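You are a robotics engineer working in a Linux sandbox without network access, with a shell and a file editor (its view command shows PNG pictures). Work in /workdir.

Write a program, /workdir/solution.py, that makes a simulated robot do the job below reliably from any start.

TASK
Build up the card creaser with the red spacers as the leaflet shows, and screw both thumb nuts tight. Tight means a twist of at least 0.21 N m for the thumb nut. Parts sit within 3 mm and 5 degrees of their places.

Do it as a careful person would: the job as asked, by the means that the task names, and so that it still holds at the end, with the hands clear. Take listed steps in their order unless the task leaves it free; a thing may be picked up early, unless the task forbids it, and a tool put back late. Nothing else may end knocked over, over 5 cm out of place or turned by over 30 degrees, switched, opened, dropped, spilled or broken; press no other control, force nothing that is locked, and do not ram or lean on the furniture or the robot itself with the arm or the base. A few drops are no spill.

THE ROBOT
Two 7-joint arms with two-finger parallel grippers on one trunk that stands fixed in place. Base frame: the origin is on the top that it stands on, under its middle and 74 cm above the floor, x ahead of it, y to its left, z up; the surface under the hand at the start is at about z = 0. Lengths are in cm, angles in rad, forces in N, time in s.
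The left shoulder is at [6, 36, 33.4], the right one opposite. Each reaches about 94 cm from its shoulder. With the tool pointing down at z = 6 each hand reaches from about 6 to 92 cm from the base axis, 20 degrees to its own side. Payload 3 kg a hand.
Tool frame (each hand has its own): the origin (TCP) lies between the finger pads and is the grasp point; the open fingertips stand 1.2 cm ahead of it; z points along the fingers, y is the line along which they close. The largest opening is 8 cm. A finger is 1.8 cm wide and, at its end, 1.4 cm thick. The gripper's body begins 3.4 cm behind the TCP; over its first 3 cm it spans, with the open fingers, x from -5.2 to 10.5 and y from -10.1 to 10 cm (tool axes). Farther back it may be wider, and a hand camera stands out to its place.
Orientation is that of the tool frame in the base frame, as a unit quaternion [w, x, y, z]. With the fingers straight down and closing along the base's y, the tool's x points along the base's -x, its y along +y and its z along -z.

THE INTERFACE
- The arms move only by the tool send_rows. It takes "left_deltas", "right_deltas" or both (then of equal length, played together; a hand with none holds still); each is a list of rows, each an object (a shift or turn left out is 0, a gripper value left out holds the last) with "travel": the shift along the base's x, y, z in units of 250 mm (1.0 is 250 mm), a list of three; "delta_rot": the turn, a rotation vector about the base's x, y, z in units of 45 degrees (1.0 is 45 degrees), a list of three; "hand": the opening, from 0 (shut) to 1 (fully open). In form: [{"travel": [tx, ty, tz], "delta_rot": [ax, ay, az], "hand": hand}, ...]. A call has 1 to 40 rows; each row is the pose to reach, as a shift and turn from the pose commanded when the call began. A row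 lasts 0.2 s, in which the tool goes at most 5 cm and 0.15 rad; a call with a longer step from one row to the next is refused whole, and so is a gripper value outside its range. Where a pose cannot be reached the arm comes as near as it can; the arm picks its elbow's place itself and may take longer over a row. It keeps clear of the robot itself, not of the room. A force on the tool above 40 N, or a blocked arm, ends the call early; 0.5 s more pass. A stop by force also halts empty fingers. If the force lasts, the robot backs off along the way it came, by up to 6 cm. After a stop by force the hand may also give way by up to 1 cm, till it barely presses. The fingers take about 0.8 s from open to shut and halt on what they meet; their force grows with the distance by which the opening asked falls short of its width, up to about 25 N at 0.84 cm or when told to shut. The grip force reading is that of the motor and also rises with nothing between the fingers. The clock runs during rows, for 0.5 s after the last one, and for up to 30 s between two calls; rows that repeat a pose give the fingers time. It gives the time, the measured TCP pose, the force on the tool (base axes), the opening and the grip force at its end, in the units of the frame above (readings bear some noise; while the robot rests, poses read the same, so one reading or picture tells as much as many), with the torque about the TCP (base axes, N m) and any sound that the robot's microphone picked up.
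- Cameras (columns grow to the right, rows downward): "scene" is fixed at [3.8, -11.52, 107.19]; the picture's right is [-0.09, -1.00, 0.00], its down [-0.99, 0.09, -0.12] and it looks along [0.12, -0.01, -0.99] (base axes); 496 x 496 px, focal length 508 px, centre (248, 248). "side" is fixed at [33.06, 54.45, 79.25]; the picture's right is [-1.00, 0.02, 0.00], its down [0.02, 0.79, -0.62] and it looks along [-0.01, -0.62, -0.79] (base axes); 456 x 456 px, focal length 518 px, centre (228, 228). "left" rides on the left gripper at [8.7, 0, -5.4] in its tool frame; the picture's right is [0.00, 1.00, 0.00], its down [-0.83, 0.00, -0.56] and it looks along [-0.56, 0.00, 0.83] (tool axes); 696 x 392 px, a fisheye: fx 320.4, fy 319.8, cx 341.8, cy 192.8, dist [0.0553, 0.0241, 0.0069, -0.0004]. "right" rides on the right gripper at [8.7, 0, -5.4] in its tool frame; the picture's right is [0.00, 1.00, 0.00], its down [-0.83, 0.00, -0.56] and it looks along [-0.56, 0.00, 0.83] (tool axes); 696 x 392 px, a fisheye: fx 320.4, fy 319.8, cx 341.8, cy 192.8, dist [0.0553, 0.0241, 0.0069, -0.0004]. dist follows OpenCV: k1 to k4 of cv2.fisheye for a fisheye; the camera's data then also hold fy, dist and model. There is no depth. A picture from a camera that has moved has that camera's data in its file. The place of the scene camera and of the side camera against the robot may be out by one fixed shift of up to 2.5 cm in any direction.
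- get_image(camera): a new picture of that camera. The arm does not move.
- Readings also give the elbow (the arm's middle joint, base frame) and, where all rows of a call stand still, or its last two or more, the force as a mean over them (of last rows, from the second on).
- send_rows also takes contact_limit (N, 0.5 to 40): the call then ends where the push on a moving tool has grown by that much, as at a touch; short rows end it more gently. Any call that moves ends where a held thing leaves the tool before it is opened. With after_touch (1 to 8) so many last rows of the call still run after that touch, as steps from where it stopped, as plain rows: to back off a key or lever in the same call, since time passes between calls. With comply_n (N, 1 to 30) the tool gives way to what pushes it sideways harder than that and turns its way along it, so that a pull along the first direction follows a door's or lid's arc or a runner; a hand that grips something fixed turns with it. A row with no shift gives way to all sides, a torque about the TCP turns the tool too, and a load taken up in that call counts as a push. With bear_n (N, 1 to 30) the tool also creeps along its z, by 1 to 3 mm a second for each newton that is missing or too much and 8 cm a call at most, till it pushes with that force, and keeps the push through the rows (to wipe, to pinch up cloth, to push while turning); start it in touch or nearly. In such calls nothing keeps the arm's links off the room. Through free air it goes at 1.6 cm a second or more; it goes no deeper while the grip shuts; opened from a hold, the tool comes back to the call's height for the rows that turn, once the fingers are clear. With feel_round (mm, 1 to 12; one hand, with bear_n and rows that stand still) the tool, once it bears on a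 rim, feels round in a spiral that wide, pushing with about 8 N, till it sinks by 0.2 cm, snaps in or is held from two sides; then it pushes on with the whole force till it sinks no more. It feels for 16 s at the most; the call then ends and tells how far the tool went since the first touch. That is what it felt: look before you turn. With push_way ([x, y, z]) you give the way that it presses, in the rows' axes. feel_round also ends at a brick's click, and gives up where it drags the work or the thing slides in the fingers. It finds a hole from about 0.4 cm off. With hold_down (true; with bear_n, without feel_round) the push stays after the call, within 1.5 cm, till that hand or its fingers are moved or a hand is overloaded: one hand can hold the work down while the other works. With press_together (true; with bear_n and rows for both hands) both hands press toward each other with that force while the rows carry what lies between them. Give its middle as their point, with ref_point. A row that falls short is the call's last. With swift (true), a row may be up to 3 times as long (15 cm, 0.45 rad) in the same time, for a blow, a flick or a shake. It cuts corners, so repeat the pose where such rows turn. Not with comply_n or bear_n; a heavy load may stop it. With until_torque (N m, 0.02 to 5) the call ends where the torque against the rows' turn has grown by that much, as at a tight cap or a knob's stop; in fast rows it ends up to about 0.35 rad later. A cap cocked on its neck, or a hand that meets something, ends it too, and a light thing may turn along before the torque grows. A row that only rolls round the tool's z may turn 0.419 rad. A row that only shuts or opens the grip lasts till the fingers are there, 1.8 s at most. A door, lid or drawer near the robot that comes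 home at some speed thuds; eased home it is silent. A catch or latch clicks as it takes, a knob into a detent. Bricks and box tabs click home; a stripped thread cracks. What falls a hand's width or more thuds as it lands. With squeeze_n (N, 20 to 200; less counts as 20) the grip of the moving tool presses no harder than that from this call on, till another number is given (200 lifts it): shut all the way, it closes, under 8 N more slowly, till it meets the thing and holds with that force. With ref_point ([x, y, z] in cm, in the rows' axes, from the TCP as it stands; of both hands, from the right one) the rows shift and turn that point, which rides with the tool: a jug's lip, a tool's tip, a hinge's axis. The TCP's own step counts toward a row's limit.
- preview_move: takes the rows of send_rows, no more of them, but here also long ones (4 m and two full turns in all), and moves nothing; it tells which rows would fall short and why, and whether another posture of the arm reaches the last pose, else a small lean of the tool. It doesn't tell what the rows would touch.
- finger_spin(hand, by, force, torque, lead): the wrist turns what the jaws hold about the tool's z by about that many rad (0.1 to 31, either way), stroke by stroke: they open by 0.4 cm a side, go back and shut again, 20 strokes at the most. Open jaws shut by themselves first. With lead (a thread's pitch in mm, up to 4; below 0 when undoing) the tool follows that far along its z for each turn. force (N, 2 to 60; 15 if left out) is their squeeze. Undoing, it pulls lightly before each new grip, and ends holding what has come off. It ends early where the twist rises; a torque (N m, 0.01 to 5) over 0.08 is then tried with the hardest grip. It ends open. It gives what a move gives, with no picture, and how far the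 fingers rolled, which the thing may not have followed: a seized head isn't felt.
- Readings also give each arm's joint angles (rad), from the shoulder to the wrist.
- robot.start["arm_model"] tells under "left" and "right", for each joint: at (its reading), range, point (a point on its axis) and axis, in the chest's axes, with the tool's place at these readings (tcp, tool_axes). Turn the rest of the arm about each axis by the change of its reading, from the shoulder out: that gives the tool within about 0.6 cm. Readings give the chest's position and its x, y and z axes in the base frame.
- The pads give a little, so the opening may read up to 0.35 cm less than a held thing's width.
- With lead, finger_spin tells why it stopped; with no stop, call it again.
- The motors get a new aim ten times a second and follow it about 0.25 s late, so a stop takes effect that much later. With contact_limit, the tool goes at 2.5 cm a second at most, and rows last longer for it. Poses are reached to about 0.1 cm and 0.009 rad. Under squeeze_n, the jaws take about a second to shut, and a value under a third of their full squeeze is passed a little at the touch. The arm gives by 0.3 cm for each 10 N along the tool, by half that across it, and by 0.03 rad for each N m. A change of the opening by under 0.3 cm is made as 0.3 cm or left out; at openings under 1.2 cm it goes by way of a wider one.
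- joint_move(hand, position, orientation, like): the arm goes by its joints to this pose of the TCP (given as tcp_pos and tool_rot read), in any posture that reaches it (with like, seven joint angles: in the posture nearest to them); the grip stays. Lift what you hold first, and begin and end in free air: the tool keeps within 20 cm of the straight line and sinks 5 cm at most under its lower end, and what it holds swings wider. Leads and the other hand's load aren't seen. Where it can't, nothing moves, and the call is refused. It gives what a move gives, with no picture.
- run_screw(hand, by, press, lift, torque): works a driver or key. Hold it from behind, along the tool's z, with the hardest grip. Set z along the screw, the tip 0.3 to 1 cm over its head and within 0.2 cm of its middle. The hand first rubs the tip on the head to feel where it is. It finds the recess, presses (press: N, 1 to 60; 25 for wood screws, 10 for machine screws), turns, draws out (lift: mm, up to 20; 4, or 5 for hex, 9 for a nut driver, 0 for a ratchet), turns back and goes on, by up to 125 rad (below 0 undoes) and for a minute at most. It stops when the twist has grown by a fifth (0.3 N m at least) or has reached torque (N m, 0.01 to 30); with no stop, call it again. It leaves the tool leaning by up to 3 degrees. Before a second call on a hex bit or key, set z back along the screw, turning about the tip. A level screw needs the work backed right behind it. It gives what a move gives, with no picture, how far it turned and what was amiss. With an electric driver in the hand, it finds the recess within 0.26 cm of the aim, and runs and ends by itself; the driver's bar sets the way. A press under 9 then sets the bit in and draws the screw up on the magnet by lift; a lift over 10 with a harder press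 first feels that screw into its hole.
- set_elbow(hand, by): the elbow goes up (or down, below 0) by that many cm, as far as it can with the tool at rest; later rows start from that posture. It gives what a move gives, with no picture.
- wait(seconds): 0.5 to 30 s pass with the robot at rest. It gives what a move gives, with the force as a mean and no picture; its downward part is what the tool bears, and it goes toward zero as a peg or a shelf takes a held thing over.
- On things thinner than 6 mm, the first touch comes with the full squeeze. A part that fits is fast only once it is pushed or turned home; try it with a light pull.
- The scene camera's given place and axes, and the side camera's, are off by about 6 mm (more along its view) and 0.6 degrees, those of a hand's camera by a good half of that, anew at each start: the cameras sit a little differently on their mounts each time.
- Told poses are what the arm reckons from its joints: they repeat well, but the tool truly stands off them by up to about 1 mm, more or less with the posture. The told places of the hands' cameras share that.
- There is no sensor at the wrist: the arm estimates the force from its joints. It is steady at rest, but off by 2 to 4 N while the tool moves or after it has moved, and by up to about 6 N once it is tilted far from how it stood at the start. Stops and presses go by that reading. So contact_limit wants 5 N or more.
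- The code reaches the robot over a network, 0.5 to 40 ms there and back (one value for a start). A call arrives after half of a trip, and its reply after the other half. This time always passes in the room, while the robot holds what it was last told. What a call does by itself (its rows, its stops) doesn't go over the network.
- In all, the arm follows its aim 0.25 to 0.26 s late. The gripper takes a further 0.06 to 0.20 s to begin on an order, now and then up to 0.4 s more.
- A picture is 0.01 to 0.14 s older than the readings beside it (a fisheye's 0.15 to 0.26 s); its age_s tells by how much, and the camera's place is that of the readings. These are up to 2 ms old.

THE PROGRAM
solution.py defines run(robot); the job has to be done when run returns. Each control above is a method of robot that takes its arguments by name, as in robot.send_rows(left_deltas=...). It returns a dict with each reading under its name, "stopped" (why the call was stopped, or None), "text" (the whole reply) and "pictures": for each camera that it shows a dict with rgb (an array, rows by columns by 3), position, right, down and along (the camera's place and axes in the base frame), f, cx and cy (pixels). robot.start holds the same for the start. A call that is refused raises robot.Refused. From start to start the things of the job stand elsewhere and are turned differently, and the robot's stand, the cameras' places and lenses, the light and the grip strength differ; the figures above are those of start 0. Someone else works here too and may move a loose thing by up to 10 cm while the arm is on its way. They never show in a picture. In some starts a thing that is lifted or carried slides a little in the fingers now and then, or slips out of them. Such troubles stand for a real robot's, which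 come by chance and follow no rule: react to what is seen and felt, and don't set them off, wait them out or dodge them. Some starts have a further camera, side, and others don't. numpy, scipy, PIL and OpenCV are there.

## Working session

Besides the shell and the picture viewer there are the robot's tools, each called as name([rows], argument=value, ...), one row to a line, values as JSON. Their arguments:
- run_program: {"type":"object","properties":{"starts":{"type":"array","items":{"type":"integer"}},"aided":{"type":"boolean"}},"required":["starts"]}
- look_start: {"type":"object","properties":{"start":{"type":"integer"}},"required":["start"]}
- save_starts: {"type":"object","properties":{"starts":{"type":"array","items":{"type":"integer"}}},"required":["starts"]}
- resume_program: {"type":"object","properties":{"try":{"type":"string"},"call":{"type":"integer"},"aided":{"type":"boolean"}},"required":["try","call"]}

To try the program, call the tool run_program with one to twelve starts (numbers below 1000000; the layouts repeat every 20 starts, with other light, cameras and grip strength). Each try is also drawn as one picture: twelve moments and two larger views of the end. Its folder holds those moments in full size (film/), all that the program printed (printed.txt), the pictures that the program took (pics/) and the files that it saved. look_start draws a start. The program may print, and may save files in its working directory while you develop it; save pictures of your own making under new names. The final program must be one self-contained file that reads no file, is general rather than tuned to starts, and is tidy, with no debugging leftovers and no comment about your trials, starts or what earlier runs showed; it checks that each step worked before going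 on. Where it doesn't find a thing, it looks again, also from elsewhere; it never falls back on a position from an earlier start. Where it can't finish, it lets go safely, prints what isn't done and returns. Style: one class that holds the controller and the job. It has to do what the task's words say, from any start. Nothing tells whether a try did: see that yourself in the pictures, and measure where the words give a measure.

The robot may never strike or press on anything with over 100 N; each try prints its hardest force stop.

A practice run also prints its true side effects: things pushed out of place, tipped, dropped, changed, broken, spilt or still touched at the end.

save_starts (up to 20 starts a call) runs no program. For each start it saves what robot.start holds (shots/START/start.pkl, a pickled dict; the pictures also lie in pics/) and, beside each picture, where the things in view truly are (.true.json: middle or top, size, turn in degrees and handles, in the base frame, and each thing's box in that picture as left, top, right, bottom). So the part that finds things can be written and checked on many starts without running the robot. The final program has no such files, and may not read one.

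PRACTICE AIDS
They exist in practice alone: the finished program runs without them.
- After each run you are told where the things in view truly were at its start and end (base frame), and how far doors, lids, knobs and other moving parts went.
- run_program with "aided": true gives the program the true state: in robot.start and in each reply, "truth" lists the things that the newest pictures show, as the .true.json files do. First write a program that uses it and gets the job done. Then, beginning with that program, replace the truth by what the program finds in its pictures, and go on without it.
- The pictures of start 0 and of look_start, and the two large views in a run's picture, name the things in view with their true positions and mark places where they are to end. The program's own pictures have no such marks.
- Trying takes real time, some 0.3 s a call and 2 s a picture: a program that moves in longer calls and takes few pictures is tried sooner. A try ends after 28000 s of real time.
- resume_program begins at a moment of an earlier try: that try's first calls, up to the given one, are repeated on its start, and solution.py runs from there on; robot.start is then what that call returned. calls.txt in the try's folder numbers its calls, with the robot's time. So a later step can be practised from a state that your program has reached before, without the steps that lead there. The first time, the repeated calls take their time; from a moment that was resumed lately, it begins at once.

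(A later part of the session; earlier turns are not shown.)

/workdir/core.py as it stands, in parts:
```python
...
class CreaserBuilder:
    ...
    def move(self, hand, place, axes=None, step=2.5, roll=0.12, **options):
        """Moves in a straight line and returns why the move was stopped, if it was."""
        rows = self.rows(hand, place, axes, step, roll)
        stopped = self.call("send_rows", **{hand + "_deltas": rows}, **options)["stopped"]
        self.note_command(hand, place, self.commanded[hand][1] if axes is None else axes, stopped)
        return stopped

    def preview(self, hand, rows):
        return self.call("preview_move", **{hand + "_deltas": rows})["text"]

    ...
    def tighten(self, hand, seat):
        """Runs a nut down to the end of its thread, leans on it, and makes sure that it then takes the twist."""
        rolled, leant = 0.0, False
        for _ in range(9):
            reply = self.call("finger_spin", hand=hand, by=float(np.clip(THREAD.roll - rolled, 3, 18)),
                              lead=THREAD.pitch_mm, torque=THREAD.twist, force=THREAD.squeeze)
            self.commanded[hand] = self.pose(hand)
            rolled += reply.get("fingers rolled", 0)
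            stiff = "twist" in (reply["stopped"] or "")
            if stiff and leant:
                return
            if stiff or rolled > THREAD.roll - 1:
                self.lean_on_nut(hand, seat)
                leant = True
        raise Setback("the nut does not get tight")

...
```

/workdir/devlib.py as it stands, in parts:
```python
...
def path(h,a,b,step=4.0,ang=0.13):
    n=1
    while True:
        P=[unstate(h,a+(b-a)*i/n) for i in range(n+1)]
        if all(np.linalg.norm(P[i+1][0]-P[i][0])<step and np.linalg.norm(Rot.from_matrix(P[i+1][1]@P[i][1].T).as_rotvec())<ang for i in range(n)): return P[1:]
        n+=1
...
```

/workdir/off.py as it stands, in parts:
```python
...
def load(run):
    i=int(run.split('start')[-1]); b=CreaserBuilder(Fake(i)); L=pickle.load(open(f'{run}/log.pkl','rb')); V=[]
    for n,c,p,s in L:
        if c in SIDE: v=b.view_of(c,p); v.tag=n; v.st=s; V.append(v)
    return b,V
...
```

run_program(starts=[232,233,234,235,236,237,238,239,240,241,242,243])

```text
start 232: the program ran to its end; ended at 1039 s after 556 calls; force stops 0; side effects: none; picture: runs/062_start232/film.png
truly, at the start (base frame, cm): steel collar middle [20.4, 13.6, 0.6], turned -108.0 degrees; creasing wheel middle [45.2, 28.6, 0.8], turned 157.0 degrees; long spacer middle [34.2, 37.7, 2.4], turned -20.0 degrees; creasing wheel middle [28.5, 17.9, 0.8], turned 143.0 degrees; steel collar middle [39.8, 8.3, 0.6], turned 57.0 degrees; steel collar middle [19.3, -38.5, 0.6], turned 30.0 degrees; rubber roller middle [31.4, -16.3, 0.8], turned -139.0 degrees; long spacer middle [31.1, -26.8, 2.4], turned -49.0 degrees; rubber roller middle [20.6, -22.7, 0.8], turned 123.0 degrees; steel collar middle [31.5, -4.7, 0.6], turned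 155.0 degrees; shaft bridge middle [40.5, -0.6, 0.5], turned -76.0 degrees; thumb nut middle [11.9, 3.1, 0.9], turned -150.0 degrees; thumb nut middle [16.7, -11.1, 0.9], turned 98.0 degrees; creaser leaflet middle [58.7, -2.5, 13.3], turned -90.0 degrees; short spacer middle [25.0, -35.0, 1.6], turned -90.0 degrees
truly, at the end (base frame, cm): steel collar middle [23.5, -5.9, 2.0], turned -124.0 degrees; creasing wheel middle [23.5, -0.2, 9.8], turned 112.0 degrees; long spacer middle [23.5, -5.9, 6.6], turned -33.0 degrees; creasing wheel middle [23.5, -0.1, 3.4], turned 128.0 degrees; steel collar middle [23.5, -0.2, 11.2], turned 12.0 degrees; steel collar middle [23.5, -5.9, 11.2], turned -121.0 degrees; rubber roller middle [23.5, -5.9, 3.4], turned -132.0 degrees; long spacer middle [23.5, -0.1, 6.6], turned -33.0 degrees; rubber roller middle [23.5, -5.9, 9.8], turned 138.0 degrees; steel collar middle [23.5, -0.2, 2.0], turned -144.0 degrees; shaft bridge middle [23.5, -3.0, 12.4], turned -90.0 degrees; thumb nut middle [23.5, -5.9, 13.8], turned 158.0 degrees; thumb nut middle [23.5, -0.2, 13.8], turned 94.0 degrees
The creaser is built and both nuts are tight.

start 233: the program ran to its end; ended at 1944 s after 1076 calls; force stops 0; side effects: none; picture: runs/062_start233/film.png
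truly, at the start (base frame, cm): steel collar middle [12.0, 12.5, 0.6], turned -158.0 degrees; creasing wheel middle [40.6, 28.5, 0.8], turned 156.0 degrees; long spacer middle [15.9, 29.7, 2.4], turned -74.0 degrees; creasing wheel middle [32.6, 45.0, 0.8], turned -46.0 degrees; steel collar middle [26.9, 26.7, 0.6], turned 81.0 degrees; steel collar middle [17.3, -30.0, 0.6], turned 140.0 degrees; rubber roller middle [35.8, 15.7, 0.8], turned 153.0 degrees; long spacer middle [23.0, -20.0, 2.4], turned -11.0 degrees; rubber roller middle [42.0, -11.8, 0.8], turned 137.0 degrees; steel collar middle [8.2, -15.2, 0.6], turned -95.0 degrees; shaft bridge middle [31.4, 0.4, 0.5], turned -105.0 degrees; thumb nut middle [42.6, -0.6, 0.9], turned 144.0 degrees; thumb nut middle [12.7, -3.3, 0.9], turned -162.0 degrees; short spacer middle [25.0, 39.0, 1.6], turned -90.0 degrees; creaser leaflet middle [57.0, 17.5, 13.3], turned -87.0 degrees
truly, at the end (base frame, cm): steel collar middle [23.5, 4.2, 2.0], turned 39.0 degrees; creasing wheel middle [23.5, 9.8, 3.4], turned -131.0 degrees; long spacer middle [23.5, 4.1, 6.6], turned 105.0 degrees; creasing wheel middle [23.5, 9.8, 9.8], turned -16.0 degrees; steel collar middle [23.5, 9.8, 2.0], turned -69.0 degrees; steel collar middle [23.5, 9.8, 11.2], turned -131.0 degrees; rubber roller middle [23.5, 4.2, 3.4], turned 174.0 degrees; long spacer middle [23.5, 9.8, 6.6], turned 19.0 degrees; rubber roller middle [23.5, 4.2, 9.8], turned 136.0 degrees; steel collar middle [23.5, 4.2, 11.2], turned 101.0 degrees; shaft bridge middle [23.5, 7.0, 12.4], turned -90.0 degrees; thumb nut middle [23.5, 9.9, 13.8], turned 105.0 degrees; thumb nut middle [23.5, 4.2, 13.8], turned -51.0 degrees
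Setback: the collar is not between the fingers.
Setback: the collar slipped out of the fingers.
Setback: the collar slipped out of the fingers.
Setback: the wheel slipped out of the fingers.
Setback: no collar can be taken from above.
The creaser is built and both nuts are tight.

start 234: the program ran to its end; ended at 1769 s after 911 calls; force stops 0; side effects: none; picture: runs/062_start234/film.png
truly, at the start (base frame, cm): steel collar middle [21.3, -26.9, 0.6], turned 158.0 degrees; creasing wheel middle [24.3, 4.5, 0.8], turned -173.0 degrees; long spacer middle [43.0, 11.3, 2.4], turned 13.0 degrees; creasing wheel middle [31.2, 27.9, 0.8], turned -84.0 degrees; steel collar middle [33.8, -37.0, 0.6], turned 173.0 degrees; steel collar middle [12.2, -21.1, 0.6], turned 70.0 degrees; rubber roller middle [24.2, -34.9, 0.8], turned 44.0 degrees; long spacer middle [35.9, -29.6, 2.4], turned -125.0 degrees; rubber roller middle [36.2, -6.6, 0.8], turned 119.0 degrees; steel collar middle [4.6, -15.5, 0.6], turned -50.0 degrees; shaft bridge middle [33.8, -45.0, 0.5], turned -133.0 degrees; thumb nut middle [29.6, 15.0, 0.9], turned 92.0 degrees; thumb nut middle [11.7, -5.2, 0.9], turned -159.0 degrees; creaser leaflet middle [57.8, -13.7, 13.3], turned -92.0 degrees; short spacer middle [25.0, -45.0, 1.6], turned -90.0 degrees
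truly, at the end (base frame, cm): steel collar middle [23.5, -15.8, 11.2], turned 11.0 degrees; creasing wheel middle [23.5, -10.1, 3.4], turned -167.0 degrees; long spacer middle [23.5, -15.9, 6.6], turned -2.0 degrees; creasing wheel middle [23.5, -10.2, 9.8], turned -130.0 degrees; steel collar middle [23.5, -15.8, 2.0], turned -134.0 degrees; steel collar middle [23.5, -10.2, 2.0], turned 69.0 degrees; rubber roller middle [23.5, -15.9, 9.8], turned 29.0 degrees; long spacer middle [23.5, -10.2, 6.6], turned -108.0 degrees; rubber roller middle [23.5, -15.9, 3.4], turned 135.0 degrees; steel collar middle [23.5, -10.2, 11.2], turned 77.0 degrees; shaft bridge middle [23.6, -13.0, 12.4], turned -90.0 degrees; thumb nut middle [23.5, -10.2, 13.8], turned -17.0 degrees; thumb nut middle [23.5, -15.9, 13.8], turned 9.0 degrees
Setback: the collar slipped out of the fingers.
Setback: the collar is not between the fingers.
Setback: the collar slipped out of the fingers.
Setback: the collar slipped out of the fingers.
Setback: the collar slipped out of the fingers.
The creaser is built and both nuts are tight.

start 235: the program ran to its end; ended at 1106 s after 613 calls; force stops 0; side effects: none; picture: runs/062_start235/film.png
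truly, at the start (base frame, cm): steel collar middle [32.5, -13.2, 0.6], turned 74.0 degrees; creasing wheel middle [20.1, 39.2, 0.8], turned -106.0 degrees; long spacer middle [15.5, 20.9, 2.4], turned 144.0 degrees; creasing wheel middle [31.7, 34.0, 0.8], turned 111.0 degrees; steel collar middle [43.4, -6.0, 0.6], turned -71.0 degrees; steel collar middle [35.0, -5.1, 0.6], turned -62.0 degrees; rubber roller middle [11.8, -18.5, 0.8], turned -30.0 degrees; long spacer middle [26.4, -28.0, 2.4], turned 52.0 degrees; rubber roller middle [42.0, -28.9, 0.8], turned 104.0 degrees; steel collar middle [26.5, -22.0, 0.6], turned -175.0 degrees; shaft bridge middle [13.6, 2.6, 0.5], turned 65.0 degrees; thumb nut middle [31.3, 7.8, 0.9], turned 178.0 degrees; thumb nut middle [36.0, 3.1, 0.9], turned -165.0 degrees; creaser leaflet middle [58.6, -11.1, 13.3], turned -87.0 degrees; short spacer middle [25.0, 29.0, 1.6], turned -90.0 degrees; short spacer middle [25.0, -35.0, 1.6], turned -90.0 degrees
truly, at the end (base frame, cm): steel collar middle [23.5, -5.9, 2.0], turned 75.0 degrees; creasing wheel middle [23.5, -0.2, 9.8], turned -166.0 degrees; long spacer middle [23.5, -0.2, 6.6], turned 131.0 degrees; creasing wheel middle [23.5, -0.2, 3.4], turned 36.0 degrees; steel collar middle [23.5, -0.1, 11.2], turned 4.0 degrees; steel collar middle [23.5, -0.2, 2.0], turned -92.0 degrees; rubber roller middle [23.5, -5.9, 9.8], turned -45.0 degrees; long spacer middle [23.5, -5.9, 6.6], turned 127.0 degrees; rubber roller middle [23.5, -5.9, 3.4], turned 45.0 degrees; steel collar middle [23.5, -5.8, 11.2], turned -160.0 degrees; shaft bridge middle [23.5, -3.1, 12.4], turned -90.0 degrees; thumb nut middle [23.5, -0.2, 13.8], turned 86.0 degrees; thumb nut middle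 [23.5, -5.9, 13.8], turned 132.0 degrees
The creaser is built and both nuts are tight.

start 236: the program ran to its end; ended at 1732 s after 894 calls; force stops 0; side effects: none; picture: runs/062_start236/film.png
truly, at the start (base frame, cm): steel collar middle [11.4, 22.4, 0.6], turned -65.0 degrees; creasing wheel middle [40.7, 17.9, 0.8], turned -73.0 degrees; long spacer middle [20.4, 26.4, 2.4], turned -164.0 degrees; creasing wheel middle [31.3, 22.0, 0.8], turned -84.0 degrees; steel collar middle [41.6, -14.0, 0.6], turned 32.0 degrees; steel collar middle [39.4, -6.7, 0.6], turned -105.0 degrees; rubber roller middle [25.2, -21.4, 0.8], turned -138.0 degrees; long spacer middle [32.3, -26.1, 2.4], turned 89.0 degrees; rubber roller middle [12.6, -4.3, 0.8], turned -56.0 degrees; steel collar middle [27.2, 10.3, 0.6], turned 153.0 degrees; shaft bridge middle [8.6, -12.3, 0.5], turned 10.0 degrees; thumb nut middle [35.9, -13.9, 0.9], turned 34.0 degrees; thumb nut middle [34.0, -19.4, 0.9], turned 98.0 degrees; creaser leaflet middle [57.9, 1.6, 13.3], turned -96.0 degrees; short spacer middle [25.0, 29.0, 1.6], turned -90.0 degrees
truly, at the end (base frame, cm): steel collar middle [23.5, -5.8, 11.2], turned -19.0 degrees; creasing wheel middle [23.5, -0.1, 9.8], turned -118.0 degrees; long spacer middle [23.5, -5.9, 6.6], turned 150.0 degrees; creasing wheel middle [23.5, -0.2, 3.4], turned -100.0 degrees; steel collar middle [23.5, -0.2, 11.2], turned 113.0 degrees; steel collar middle [23.5, -5.9, 2.0], turned -45.0 degrees; rubber roller middle [23.5, -5.9, 3.4], turned -157.0 degrees; long spacer middle [23.5, -0.2, 6.6], turned 102.0 degrees; rubber roller middle [23.5, -5.9, 9.8], turned -31.0 degrees; steel collar middle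 [23.5, -0.1, 2.0], turned 136.0 degrees; shaft bridge middle [23.5, -2.9, 12.4], turned 90.0 degrees; thumb nut middle [23.5, -0.2, 13.8], turned -67.0 degrees; thumb nut middle [23.5, -5.9, 13.8], turned 11.0 degrees
Setback: the spacer slipped out of the fingers.
Setback: the roller slipped out of the fingers.
Setback: a spacer was hemmed in and had to be pushed.
Setback: a spacer was hemmed in and had to be pushed.
Setback: the collar slipped out of the fingers.
The creaser is built and both nuts are tight.

start 237: the program ran to its end; ended at 1085 s after 580 calls; force stops 0; side effects: none; picture: runs/062_start237/film.png
truly, at the start (base frame, cm): steel collar middle [29.7, 9.7, 0.6], turned -66.0 degrees; creasing wheel middle [11.9, -10.0, 0.8], turned 84.0 degrees; long spacer middle [20.6, 14.6, 2.4], turned 45.0 degrees; creasing wheel middle [34.6, 18.5, 0.8], turned 124.0 degrees; steel collar middle [31.6, -15.2, 0.6], turned -82.0 degrees; steel collar middle [36.2, -24.1, 0.6], turned 118.0 degrees; rubber roller middle [35.1, -46.8, 0.8], turned 178.0 degrees; long spacer middle [41.1, -18.2, 2.4], turned -58.0 degrees; rubber roller middle [34.3, 1.6, 0.8], turned 150.0 degrees; steel collar middle [37.3, 11.1, 0.6], turned -91.0 degrees; shaft bridge middle [8.1, 10.3, 0.5], turned 104.0 degrees; thumb nut middle [41.8, -12.2, 0.9], turned -120.0 degrees; thumb nut middle [3.5, -10.7, 0.9], turned 110.0 degrees; creaser leaflet middle [56.4, -5.1, 13.3], turned -91.0 degrees
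truly, at the end (base frame, cm): steel collar middle [23.5, -0.1, 2.0], turned -83.0 degrees; creasing wheel middle [23.5, -0.1, 9.8], turned 9.0 degrees; long spacer middle [23.5, -0.1, 6.6], turned 30.0 degrees; creasing wheel middle [23.5, -0.1, 3.4], turned 124.0 degrees; steel collar middle [23.5, -5.8, 2.0], turned -7.0 degrees; steel collar middle [23.5, -5.9, 11.2], turned 118.0 degrees; rubber roller middle [23.5, -5.8, 9.8], turned -77.0 degrees; long spacer middle [23.5, -5.9, 6.6], turned 2.0 degrees; rubber roller middle [23.5, -5.9, 3.4], turned 176.0 degrees; steel collar middle [23.5, -0.1, 11.2], turned -136.0 degrees; shaft bridge middle [23.6, -3.1, 12.4], turned -90.0 degrees; thumb nut middle [23.5, -0.1, 13.8], turned -129.0 degrees; thumb nut middle [23.5, -5.8, 13.8], turned -153.0 degrees
The creaser is built and both nuts are tight.

start 238: the program ran to its end; ended at 1581 s after 798 calls; force stops 0; side effects: none; picture: runs/062_start238/film.png
truly, at the start (base frame, cm): steel collar middle [29.2, 10.2, 0.6], turned -13.0 degrees; creasing wheel middle [10.0, 12.8, 0.8], turned 152.0 degrees; long spacer middle [35.5, 16.0, 2.4], turned 167.0 degrees; creasing wheel middle [44.8, 20.8, 0.8], turned 169.0 degrees; steel collar middle [38.9, -30.2, 0.6], turned -73.0 degrees; steel collar middle [12.6, 4.1, 0.6], turned -179.0 degrees; rubber roller middle [37.9, -18.6, 0.8], turned -123.0 degrees; long spacer middle [14.5, -23.5, 2.4], turned -128.0 degrees; rubber roller middle [26.1, -27.6, 0.8], turned 75.0 degrees; steel collar middle [3.1, -19.0, 0.6], turned 75.0 degrees; shaft bridge middle [31.3, -5.4, 0.5], turned 113.0 degrees; thumb nut middle [42.7, 0.3, 0.9], turned 7.0 degrees; thumb nut middle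 [10.3, -12.4, 0.9], turned 155.0 degrees; creaser leaflet middle [58.3, -6.3, 13.3], turned -88.0 degrees; short spacer middle [25.0, -45.0, 1.6], turned -90.0 degrees
truly, at the end (base frame, cm): steel collar middle [23.5, -10.2, 2.0], turned -13.0 degrees; creasing wheel middle [23.5, -10.1, 9.8], turned 17.0 degrees; long spacer middle [23.5, -10.1, 6.6], turned 153.0 degrees; creasing wheel middle [23.5, -10.1, 3.4], turned 108.0 degrees; steel collar middle [23.5, -15.8, 2.0], turned -64.0 degrees; steel collar middle [23.5, -10.1, 11.2], turned 136.0 degrees; rubber roller middle [23.5, -15.9, 3.4], turned -122.0 degrees; long spacer middle [23.5, -15.8, 6.6], turned -158.0 degrees; rubber roller middle [23.5, -15.9, 9.8], turned 73.0 degrees; steel collar middle [23.5, -15.9, 11.2], turned -132.0 degrees; shaft bridge middle [23.4, -13.0, 12.4], turned 90.0 degrees; thumb nut middle [23.5, -10.2, 13.8], turned -157.0 degrees; thumb nut middle [23.5, -15.9, 13.8], turned -28.0 degrees
Setback: the roller slipped out of the fingers.
Setback: the collar slipped out of the fingers.
Setback: the collar slipped out of the fingers.
Setback: the collar is not between the fingers.
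The creaser is built and both nuts are tight.

start 239: the program ran to its end; ended at 1192 s after 657 calls; force stops 0; side effects: none; picture: runs/062_start239/film.png
truly, at the start (base frame, cm): steel collar middle [4.2, 21.7, 0.6], turned 2.0 degrees; creasing wheel middle [13.9, 8.7, 0.8], turned 133.0 degrees; long spacer middle [20.4, 39.0, 2.4], turned -86.0 degrees; creasing wheel middle [31.0, 36.2, 0.8], turned -5.0 degrees; steel collar middle [30.1, 22.9, 0.6], turned -4.0 degrees; steel collar middle [36.8, -16.6, 0.6], turned -99.0 degrees; rubber roller middle [14.5, -13.2, 0.8], turned 90.0 degrees; long spacer middle [28.9, -32.1, 2.4], turned 105.0 degrees; rubber roller middle [40.6, -34.8, 0.8], turned 148.0 degrees; steel collar middle [32.0, -2.0, 0.6], turned -76.0 degrees; shaft bridge middle [36.5, 9.6, 0.5], turned 21.0 degrees; thumb nut middle [37.2, -22.1, 0.9], turned -84.0 degrees; thumb nut middle [13.7, -0.8, 0.9], turned 74.0 degrees; creaser leaflet middle [57.4, -1.0, 13.3], turned -89.0 degrees; short spacer middle [25.0, 39.0, 1.6], turned -90.0 degrees
truly, at the end (base frame, cm): steel collar middle [23.5, 4.1, 11.2], turned -53.0 degrees; creasing wheel middle [23.5, 9.9, 9.8], turned -36.0 degrees; long spacer middle [23.5, 4.1, 6.6], turned 34.0 degrees; creasing wheel middle [23.5, 9.8, 3.4], turned -15.0 degrees; steel collar middle [23.5, 4.2, 2.0], turned -19.0 degrees; steel collar middle [23.5, 9.9, 11.2], turned -69.0 degrees; rubber roller middle [23.5, 4.1, 3.4], turned 124.0 degrees; long spacer middle [23.5, 9.8, 6.6], turned 165.0 degrees; rubber roller middle [23.5, 4.1, 9.8], turned 135.0 degrees; steel collar middle [23.5, 9.8, 2.0], turned -120.0 degrees; shaft bridge middle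 [23.4, 7.0, 12.4], turned -90.0 degrees; thumb nut middle [23.5, 9.8, 13.8], turned -149.0 degrees; thumb nut middle [23.5, 4.1, 13.8], turned -69.0 degrees
Setback: the roller is not between the fingers.
The creaser is built and both nuts are tight.

start 240: the program ran to its end; ended at 1181 s after 706 calls; force stops 0; side effects: none; picture: runs/062_start240/film.png
truly, at the start (base frame, cm): steel collar middle [15.7, 0.8, 0.6], turned 99.0 degrees; creasing wheel middle [17.5, 22.4, 0.8], turned 59.0 degrees; long spacer middle [38.2, 26.4, 2.4], turned -80.0 degrees; creasing wheel middle [32.6, 14.7, 0.8], turned -110.0 degrees; steel collar middle [33.4, -7.4, 0.6], turned 88.0 degrees; steel collar middle [25.2, 13.5, 0.6], turned 100.0 degrees; rubber roller middle [40.4, -9.9, 0.8], turned -103.0 degrees; long spacer middle [29.6, -45.7, 2.4], turned 34.0 degrees; rubber roller middle [30.6, -14.4, 0.8], turned 89.0 degrees; steel collar middle [9.5, -24.1, 0.6], turned -140.0 degrees; shaft bridge middle [35.4, -23.8, 0.5], turned 29.0 degrees; thumb nut middle [13.7, -14.2, 0.9], turned -8.0 degrees; thumb nut middle [33.0, -36.5, 0.9], turned -2.0 degrees; creaser leaflet middle [57.3, -10.5, 13.3], turned -90.0 degrees; short spacer middle [25.0, -35.0, 1.6], turned -90.0 degrees
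truly, at the end (base frame, cm): steel collar middle [23.5, -5.8, 2.0], turned -96.0 degrees; creasing wheel middle [23.5, -0.2, 9.8], turned 74.0 degrees; long spacer middle [23.5, -0.2, 6.6], turned -94.0 degrees; creasing wheel middle [23.5, -0.2, 3.4], turned -110.0 degrees; steel collar middle [23.5, -0.2, 2.0], turned 53.0 degrees; steel collar middle [23.5, -0.1, 11.2], turned 71.0 degrees; rubber roller middle [23.5, -5.9, 9.8], turned -45.0 degrees; long spacer middle [23.5, -5.9, 6.6], turned -147.0 degrees; rubber roller middle [23.5, -5.8, 3.4], turned 106.0 degrees; steel collar middle [23.5, -5.9, 11.2], turned 3.0 degrees; shaft bridge middle [23.5, -2.9, 12.4], turned 90.0 degrees; thumb nut middle [23.5, -0.1, 13.8], turned -83.0 degrees; thumb nut middle [23.5, -5.8, 13.8], turned -65.0 degrees
Setback: the collar is not between the fingers.
Setback: the right hand cannot get down to [ 10. -24.   2.].
Setback: the right hand cannot get down to [ 10. -24.   2.].
The creaser is built and both nuts are tight.

start 241: the program ran to its end; ended at 1126 s after 614 calls; force stops 0; side effects: none; picture: runs/062_start241/film.png
truly, at the start (base frame, cm): steel collar middle [31.4, 37.9, 0.6], turned 99.0 degrees; creasing wheel middle [6.9, 12.4, 0.8], turned -142.0 degrees; long spacer middle [26.6, 27.3, 2.4], turned -90.0 degrees; creasing wheel middle [44.9, 43.6, 0.8], turned -177.0 degrees; steel collar middle [30.4, 21.7, 0.6], turned 65.0 degrees; steel collar middle [11.8, -18.0, 0.6], turned 159.0 degrees; rubber roller middle [32.6, -29.4, 0.8], turned -173.0 degrees; long spacer middle [24.4, -14.3, 2.4], turned 86.0 degrees; rubber roller middle [37.4, -0.4, 0.8], turned -109.0 degrees; steel collar middle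 [37.6, 25.9, 0.6], turned -167.0 degrees; shaft bridge middle [38.6, 12.1, 0.5], turned 113.0 degrees; thumb nut middle [47.0, 26.3, 0.9], turned 103.0 degrees; thumb nut middle [21.3, -8.1, 0.9], turned -55.0 degrees; creaser leaflet middle [58.4, -3.4, 13.3], turned -87.0 degrees; short spacer middle [25.0, 39.0, 1.6], turned -90.0 degrees
truly, at the end (base frame, cm): steel collar middle [23.5, 4.1, 11.2], turned 144.0 degrees; creasing wheel middle [23.5, 9.8, 9.8], turned -142.0 degrees; long spacer middle [23.5, 4.2, 6.6], turned -60.0 degrees; creasing wheel middle [23.5, 9.8, 3.4], turned -116.0 degrees; steel collar middle [23.5, 9.8, 2.0], turned 174.0 degrees; steel collar middle [23.5, 9.9, 11.2], turned -141.0 degrees; rubber roller middle [23.5, 4.1, 9.8], turned 172.0 degrees; long spacer middle [23.5, 9.8, 6.6], turned 102.0 degrees; rubber roller middle [23.5, 4.2, 3.4], turned -109.0 degrees; steel collar middle [23.5, 4.2, 2.0], turned 164.0 degrees; shaft bridge middle [23.5, 7.0, 12.4], turned 90.0 degrees; thumb nut middle [23.5, 4.1, 13.8], turned -37.0 degrees; thumb nut middle [23.5, 9.8, 13.8], turned -148.0 degrees
The creaser is built and both nuts are tight.

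start 242: the program ran to its end; ended at 1370 s after 777 calls; force stops 0; side effects: none; picture: runs/062_start242/film.png
truly, at the start (base frame, cm): steel collar middle [14.0, 25.5, 0.6], turned -2.0 degrees; creasing wheel middle [24.6, 36.1, 0.8], turned -89.0 degrees; long spacer middle [9.6, 16.6, 2.4], turned 30.0 degrees; creasing wheel middle [33.7, 12.0, 0.8], turned -99.0 degrees; steel collar middle [31.9, 32.8, 0.6], turned 162.0 degrees; steel collar middle [10.9, 9.8, 0.6], turned 177.0 degrees; rubber roller middle [35.7, -18.4, 0.8], turned -170.0 degrees; long spacer middle [39.3, -28.4, 2.4], turned -113.0 degrees; rubber roller middle [11.4, -12.3, 0.8], turned -103.0 degrees; steel collar middle [36.2, -41.8, 0.6], turned 82.0 degrees; shaft bridge middle [24.4, 18.9, 0.5], turned -75.0 degrees; thumb nut middle [28.5, -15.3, 0.9], turned 134.0 degrees; thumb nut middle [16.7, -22.4, 0.9], turned -21.0 degrees; creaser leaflet middle [56.2, -9.7, 13.3], turned -102.0 degrees; short spacer middle [25.0, -35.0, 1.6], turned -90.0 degrees
truly, at the end (base frame, cm): steel collar middle [23.5, -5.9, 11.2], turned 95.0 degrees; creasing wheel middle [23.5, -0.1, 9.8], turned 91.0 degrees; long spacer middle [23.5, -5.9, 6.6], turned -14.0 degrees; creasing wheel middle [23.5, -0.1, 3.4], turned -108.0 degrees; steel collar middle [23.5, -0.2, 2.0], turned 135.0 degrees; steel collar middle [23.5, -0.1, 11.2], turned 165.0 degrees; rubber roller middle [23.5, -5.8, 3.4], turned 141.0 degrees; long spacer middle [23.5, -0.2, 6.6], turned 158.0 degrees; rubber roller middle [23.5, -5.9, 9.8], turned -13.0 degrees; steel collar middle [23.5, -5.9, 2.0], turned -98.0 degrees; shaft bridge middle [23.5, -3.0, 12.4], turned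 -90.0 degrees; thumb nut middle [23.5, -0.1, 13.8], turned 57.0 degrees; thumb nut middle [23.5, -5.8, 13.8], turned -116.0 degrees
Setback: the collar is not between the fingers.
Setback: the collar slipped out of the fingers.
The creaser is built and both nuts are tight.

start 243: the program ran to its end; ended at 1270 s after 719 calls; force stops 0; side effects: none; picture: runs/062_start243/film.png
truly, at the start (base frame, cm): steel collar middle [41.3, 19.4, 0.6], turned -127.0 degrees; creasing wheel middle [27.6, 32.1, 0.8], turned 101.0 degrees; long spacer middle [36.0, 33.4, 2.4], turned -144.0 degrees; creasing wheel middle [7.7, 13.4, 0.8], turned 117.0 degrees; steel collar middle [30.7, 15.4, 0.6], turned 135.0 degrees; steel collar middle [12.9, 6.1, 0.6], turned -104.0 degrees; rubber roller middle [41.7, -9.9, 0.8], turned -161.0 degrees; long spacer middle [31.6, -24.6, 2.4], turned -59.0 degrees; rubber roller middle [42.8, -22.6, 0.8], turned -51.0 degrees; steel collar middle [32.1, -11.8, 0.6], turned 39.0 degrees; shaft bridge middle [42.1, 1.7, 0.5], turned -63.0 degrees; thumb nut middle [28.6, -1.9, 0.9], turned -93.0 degrees; thumb nut middle [31.5, 23.9, 0.9], turned 13.0 degrees; creaser leaflet middle [58.7, 12.9, 13.3], turned -92.0 degrees; short spacer middle [25.0, 39.0, 1.6], turned -90.0 degrees
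truly, at the end (base frame, cm): steel collar middle [23.5, 9.9, 11.2], turned -68.0 degrees; creasing wheel middle [23.5, 9.9, 9.8], turned 162.0 degrees; long spacer middle [23.5, 4.1, 6.6], turned -174.0 degrees; creasing wheel middle [23.5, 9.8, 3.4], turned -110.0 degrees; steel collar middle [23.5, 9.9, 2.0], turned -135.0 degrees; steel collar middle [23.5, 4.1, 2.0], turned 127.0 degrees; rubber roller middle [23.5, 4.1, 3.4], turned -135.0 degrees; long spacer middle [23.5, 9.9, 6.6], turned -29.0 degrees; rubber roller middle [23.5, 4.1, 9.8], turned -48.0 degrees; steel collar middle [23.5, 4.1, 11.2], turned 40.0 degrees; shaft bridge middle [23.5, 7.0, 12.4], turned 90.0 degrees; thumb nut middle [23.5, 4.2, 13.8], turned 136.0 degrees; thumb nut middle [23.5, 9.9, 13.8], turned -99.0 degrees
Setback: the roller slipped out of the fingers.
Setback: the nut has turned in the fingers.
The creaser is built and both nuts are tight.
```

View /workdir/runs/062_start233/film.png

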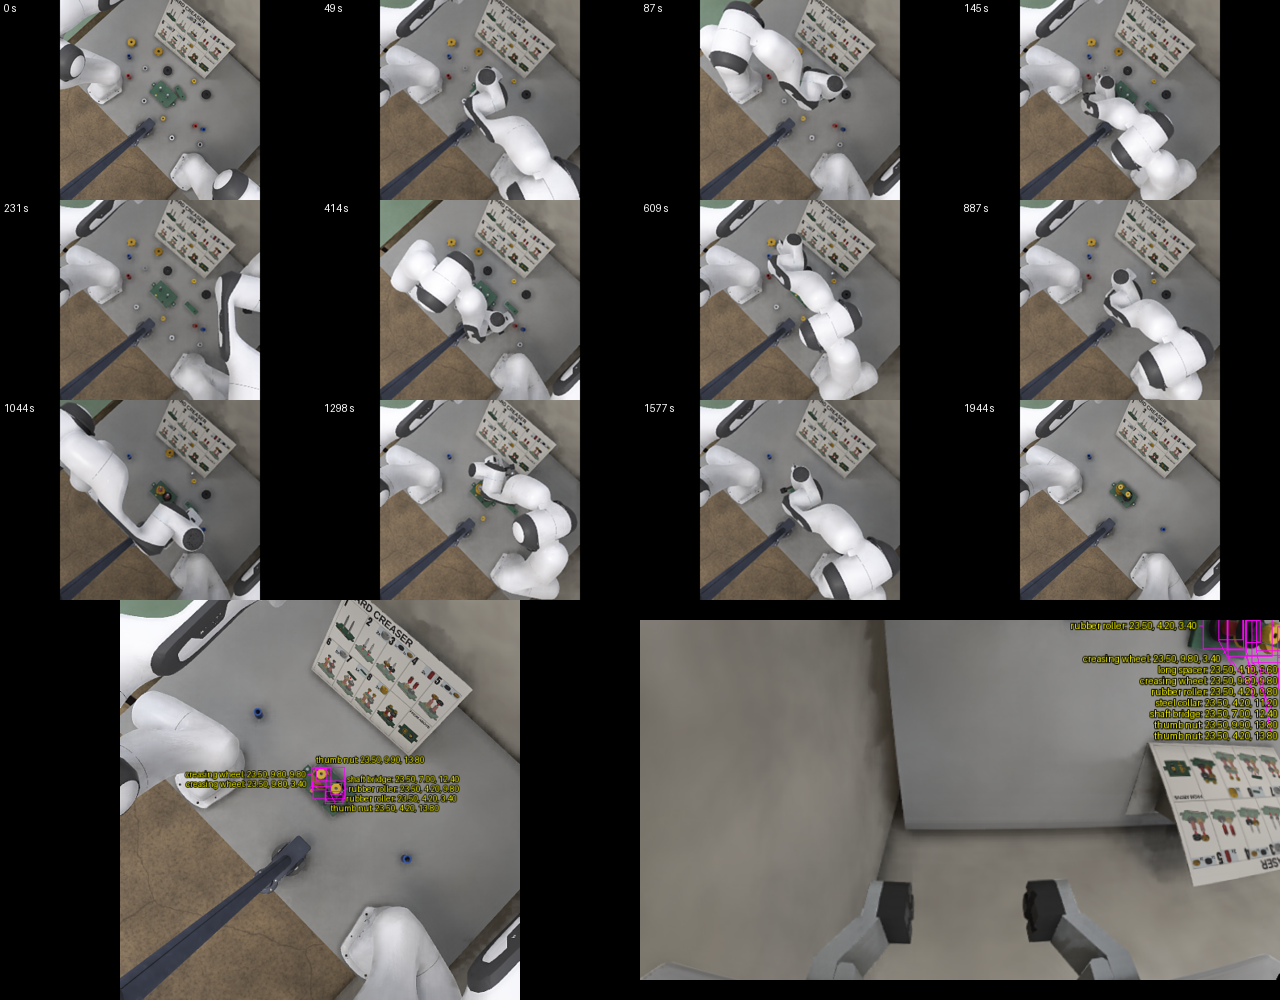

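```bash
cd /workdir && grep -v -E "wait|get_image" runs/062_start233/calls.txt | awk '$4!="joint_move"' | tr '\n' ';' | sed 's/send_rows/sr/g; s/preview_move/pv/g; s/ s / /g; s/finger_spin/fs/g' | sed -E 's/ [0-9]+\.[0-9] / /g' | cut -c1-3500; ls runs/062_start233/pics | wc -l; ls runs/062_start233/pics | tail -3
```

```text
62 pv;63 sr;68 pv;69 sr;72 sr;75 sr;79 pv;80 sr;81 sr;82 sr;87 pv;88 pv;89 pv;90 sr;97 pv;98 sr;101 sr;104 sr;108 pv;109 sr;110 sr;111 sr;114 sr;120 pv;121 sr;124 sr;151 pv;152 pv;153 pv;154 pv;155 pv;156 pv;157 pv;158 pv;159 sr;165 pv;166 sr;169 sr;172 sr;177 sr;224 pv;225 pv;226 pv;227 pv;228 pv;229 sr;235 pv;236 sr;239 sr;242 sr;248 pv;249 sr;250 sr;251 sr;254 sr;261 pv;262 sr;265 sr;268 sr;270 sr;316 pv;318 pv;319 pv;320 pv;321 pv;322 pv;323 pv;324 pv;325 sr;330 pv;331 sr;334 sr;337 sr;343 pv;344 sr;345 sr;346 sr;349 sr;353 pv;354 sr;357 sr;360 sr;365 sr;366 sr;367 sr;374 pv;375 pv;376 sr;382 pv;383 sr;386 sr;389 sr;397 pv;398 sr;399 sr;400 sr;403 sr;410 pv;411 sr;414 sr;417 sr;424 sr;425 sr;426 sr;433 sr;438 pv;439 sr;442 sr;445 sr;452 sr;453 sr;454 sr;461 sr;466 pv;467 sr;470 sr;473 sr;480 sr;481 sr;482 sr;489 sr;496 pv;497 sr;500 sr;503 sr;507 pv;508 sr;509 sr;510 sr;513 sr;520 pv;521 sr;524 sr;527 sr;534 sr;535 sr;536 sr;543 sr;550 pv;551 sr;554 sr;557 sr;564 pv;565 sr;566 sr;567 sr;570 sr;578 pv;579 sr;582 sr;585 sr;590 sr;591 sr;592 sr;599 sr;606 pv;607 sr;610 sr;613 sr;619 sr;665 sr;671 pv;672 sr;675 sr;678 sr;683 pv;684 sr;685 sr;686 sr;689 sr;693 pv;694 sr;697 sr;700 sr;707 sr;708 sr;709 sr;716 sr;724 pv;725 sr;728 sr;731 sr;737 sr;738 sr;739 sr;748 pv;749 sr;754 pv;755 sr;758 sr;761 sr;767 pv;768 sr;769 sr;770 sr;773 sr;780 pv;781 sr;784 sr;787 sr;793 sr;794 sr;795 sr;802 sr;808 pv;809 sr;812 sr;815 sr;822 pv;823 sr;824 sr;825 sr;828 sr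;835 pv;836 sr;839 sr;842 sr;846 pv;847 sr;848 sr;849 sr;852 sr;856 pv;857 sr;860 sr;863 sr;867 pv;868 sr;869 sr;870 sr;873 sr;880 pv;881 sr;884 sr;887 sr;894 pv;895 sr;896 sr;897 sr;900 sr;908 pv;909 sr;912 sr;915 sr;921 sr;922 sr;923 sr;930 sr;937 pv;938 sr;941 sr;944 sr;951 sr;952 sr;953 sr;960 sr;964 pv;965 sr;968 sr;971 sr;977 sr;978 sr;979 sr;980 fs;981 fs;982 sr;983 sr;984 sr;985 sr;986 sr;987 sr;988 sr;989 sr;990 sr;991 sr;992 sr;993 sr;994 fs;995 sr;996 sr;1005 pv;1006 sr;1013 pv;1014 sr;1017 sr;1020 sr;1026 pv;1027 sr;1028 sr;1029 sr;1032 sr;1036 pv;1037 sr;1040 sr;1043 sr;1049 sr;1050 sr;1051 sr;1052 fs;1053 fs;1054 sr;1055 sr;1056 sr;1057 sr;1058 sr;1059 sr;1060 sr;1061 sr;1062 sr;1063 sr;1064 sr;1065 sr;1066 fs;1067 sr;1068 sr;
450
994_right.png
998_right.json
998_right.png
```

```bash
cd /workdir && python - <<'EOF'
import cv2,glob,json,numpy as np,os
fs=[f for f in sorted(glob.glob('runs/062_start233/pics/*.png'),key=lambda f:int(os.path.basename(f).split('_')[0])) if 806<=int(os.path.basename(f).split('_')[0])<=908]
ims=[]
for f in fs:
    j=json.load(open(f[:-4]+'.json')); im=cv2.imread(f)[110:392,170:520]
    cv2.putText(im,os.path.basename(f)[:-4]+' '+str(np.round(j['position']).astype(int).tolist()),(3,16),0,.55,(0,0,255),2); ims.append(cv2.resize(im,None,fx=.6,fy=.6))
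while len(ims)%6: ims.append(ims[0]*0)
cv2.imwrite('m233.png',np.vstack([np.hstack(ims[i:i+6]) for i in range(0,len(ims),6)])); print(len(fs))
EOF
```

```text
21
```

View /workdir/m233.png

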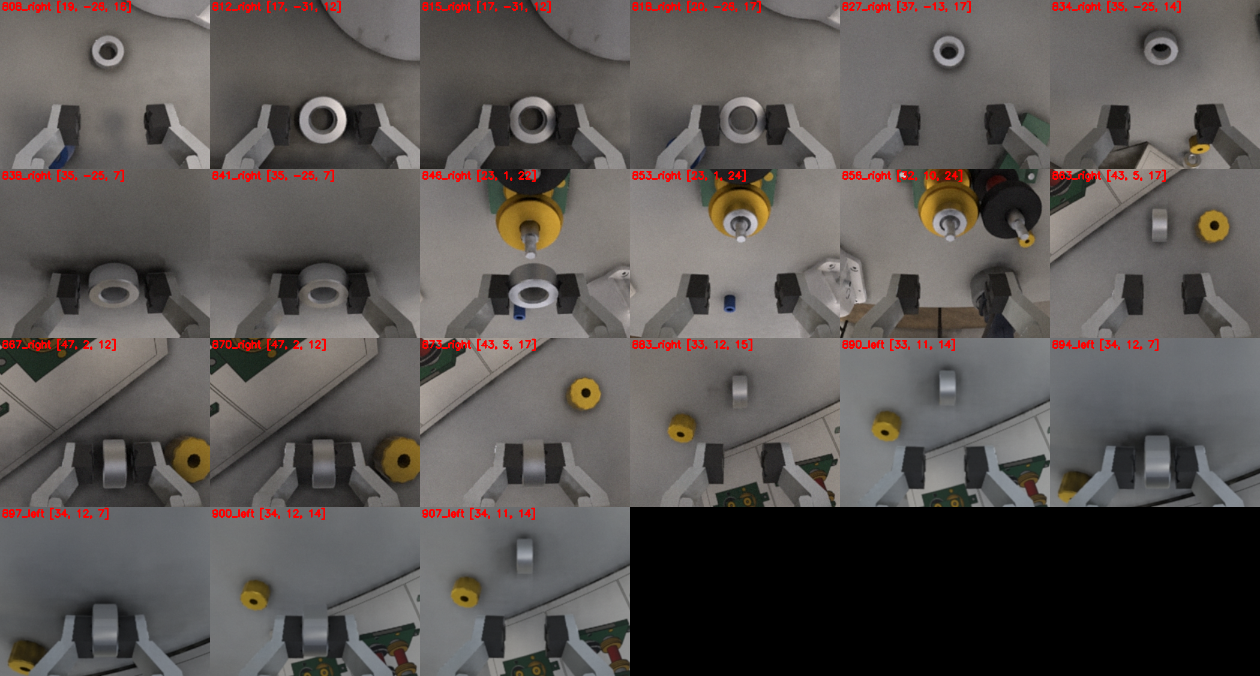

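```bash
cd /workdir && python - <<'EOF'
import cv2,glob,json,numpy as np,os
fs=[f for f in sorted(glob.glob('runs/062_start233/pics/*.png'),key=lambda f:int(os.path.basename(f).split('_')[0])) if 907<=int(os.path.basename(f).split('_')[0])<=1030]
ims=[]
for f in fs:
    j=json.load(open(f[:-4]+'.json')); im=cv2.imread(f)[110:392,170:520]
    cv2.putText(im,os.path.basename(f)[:-4]+' '+str(np.round(j['position']).astype(int).tolist()),(3,16),0,.6,(0,0,255),2); ims.append(cv2.resize(im,None,fx=.5,fy=.5))
while len(ims)%7: ims.append(ims[0]*0)
cv2.imwrite('m233.png',np.vstack([np.hstack(ims[i:i+7]) for i in range(0,len(ims),7)])); print(len(fs))
EOF
```

```text
26
```

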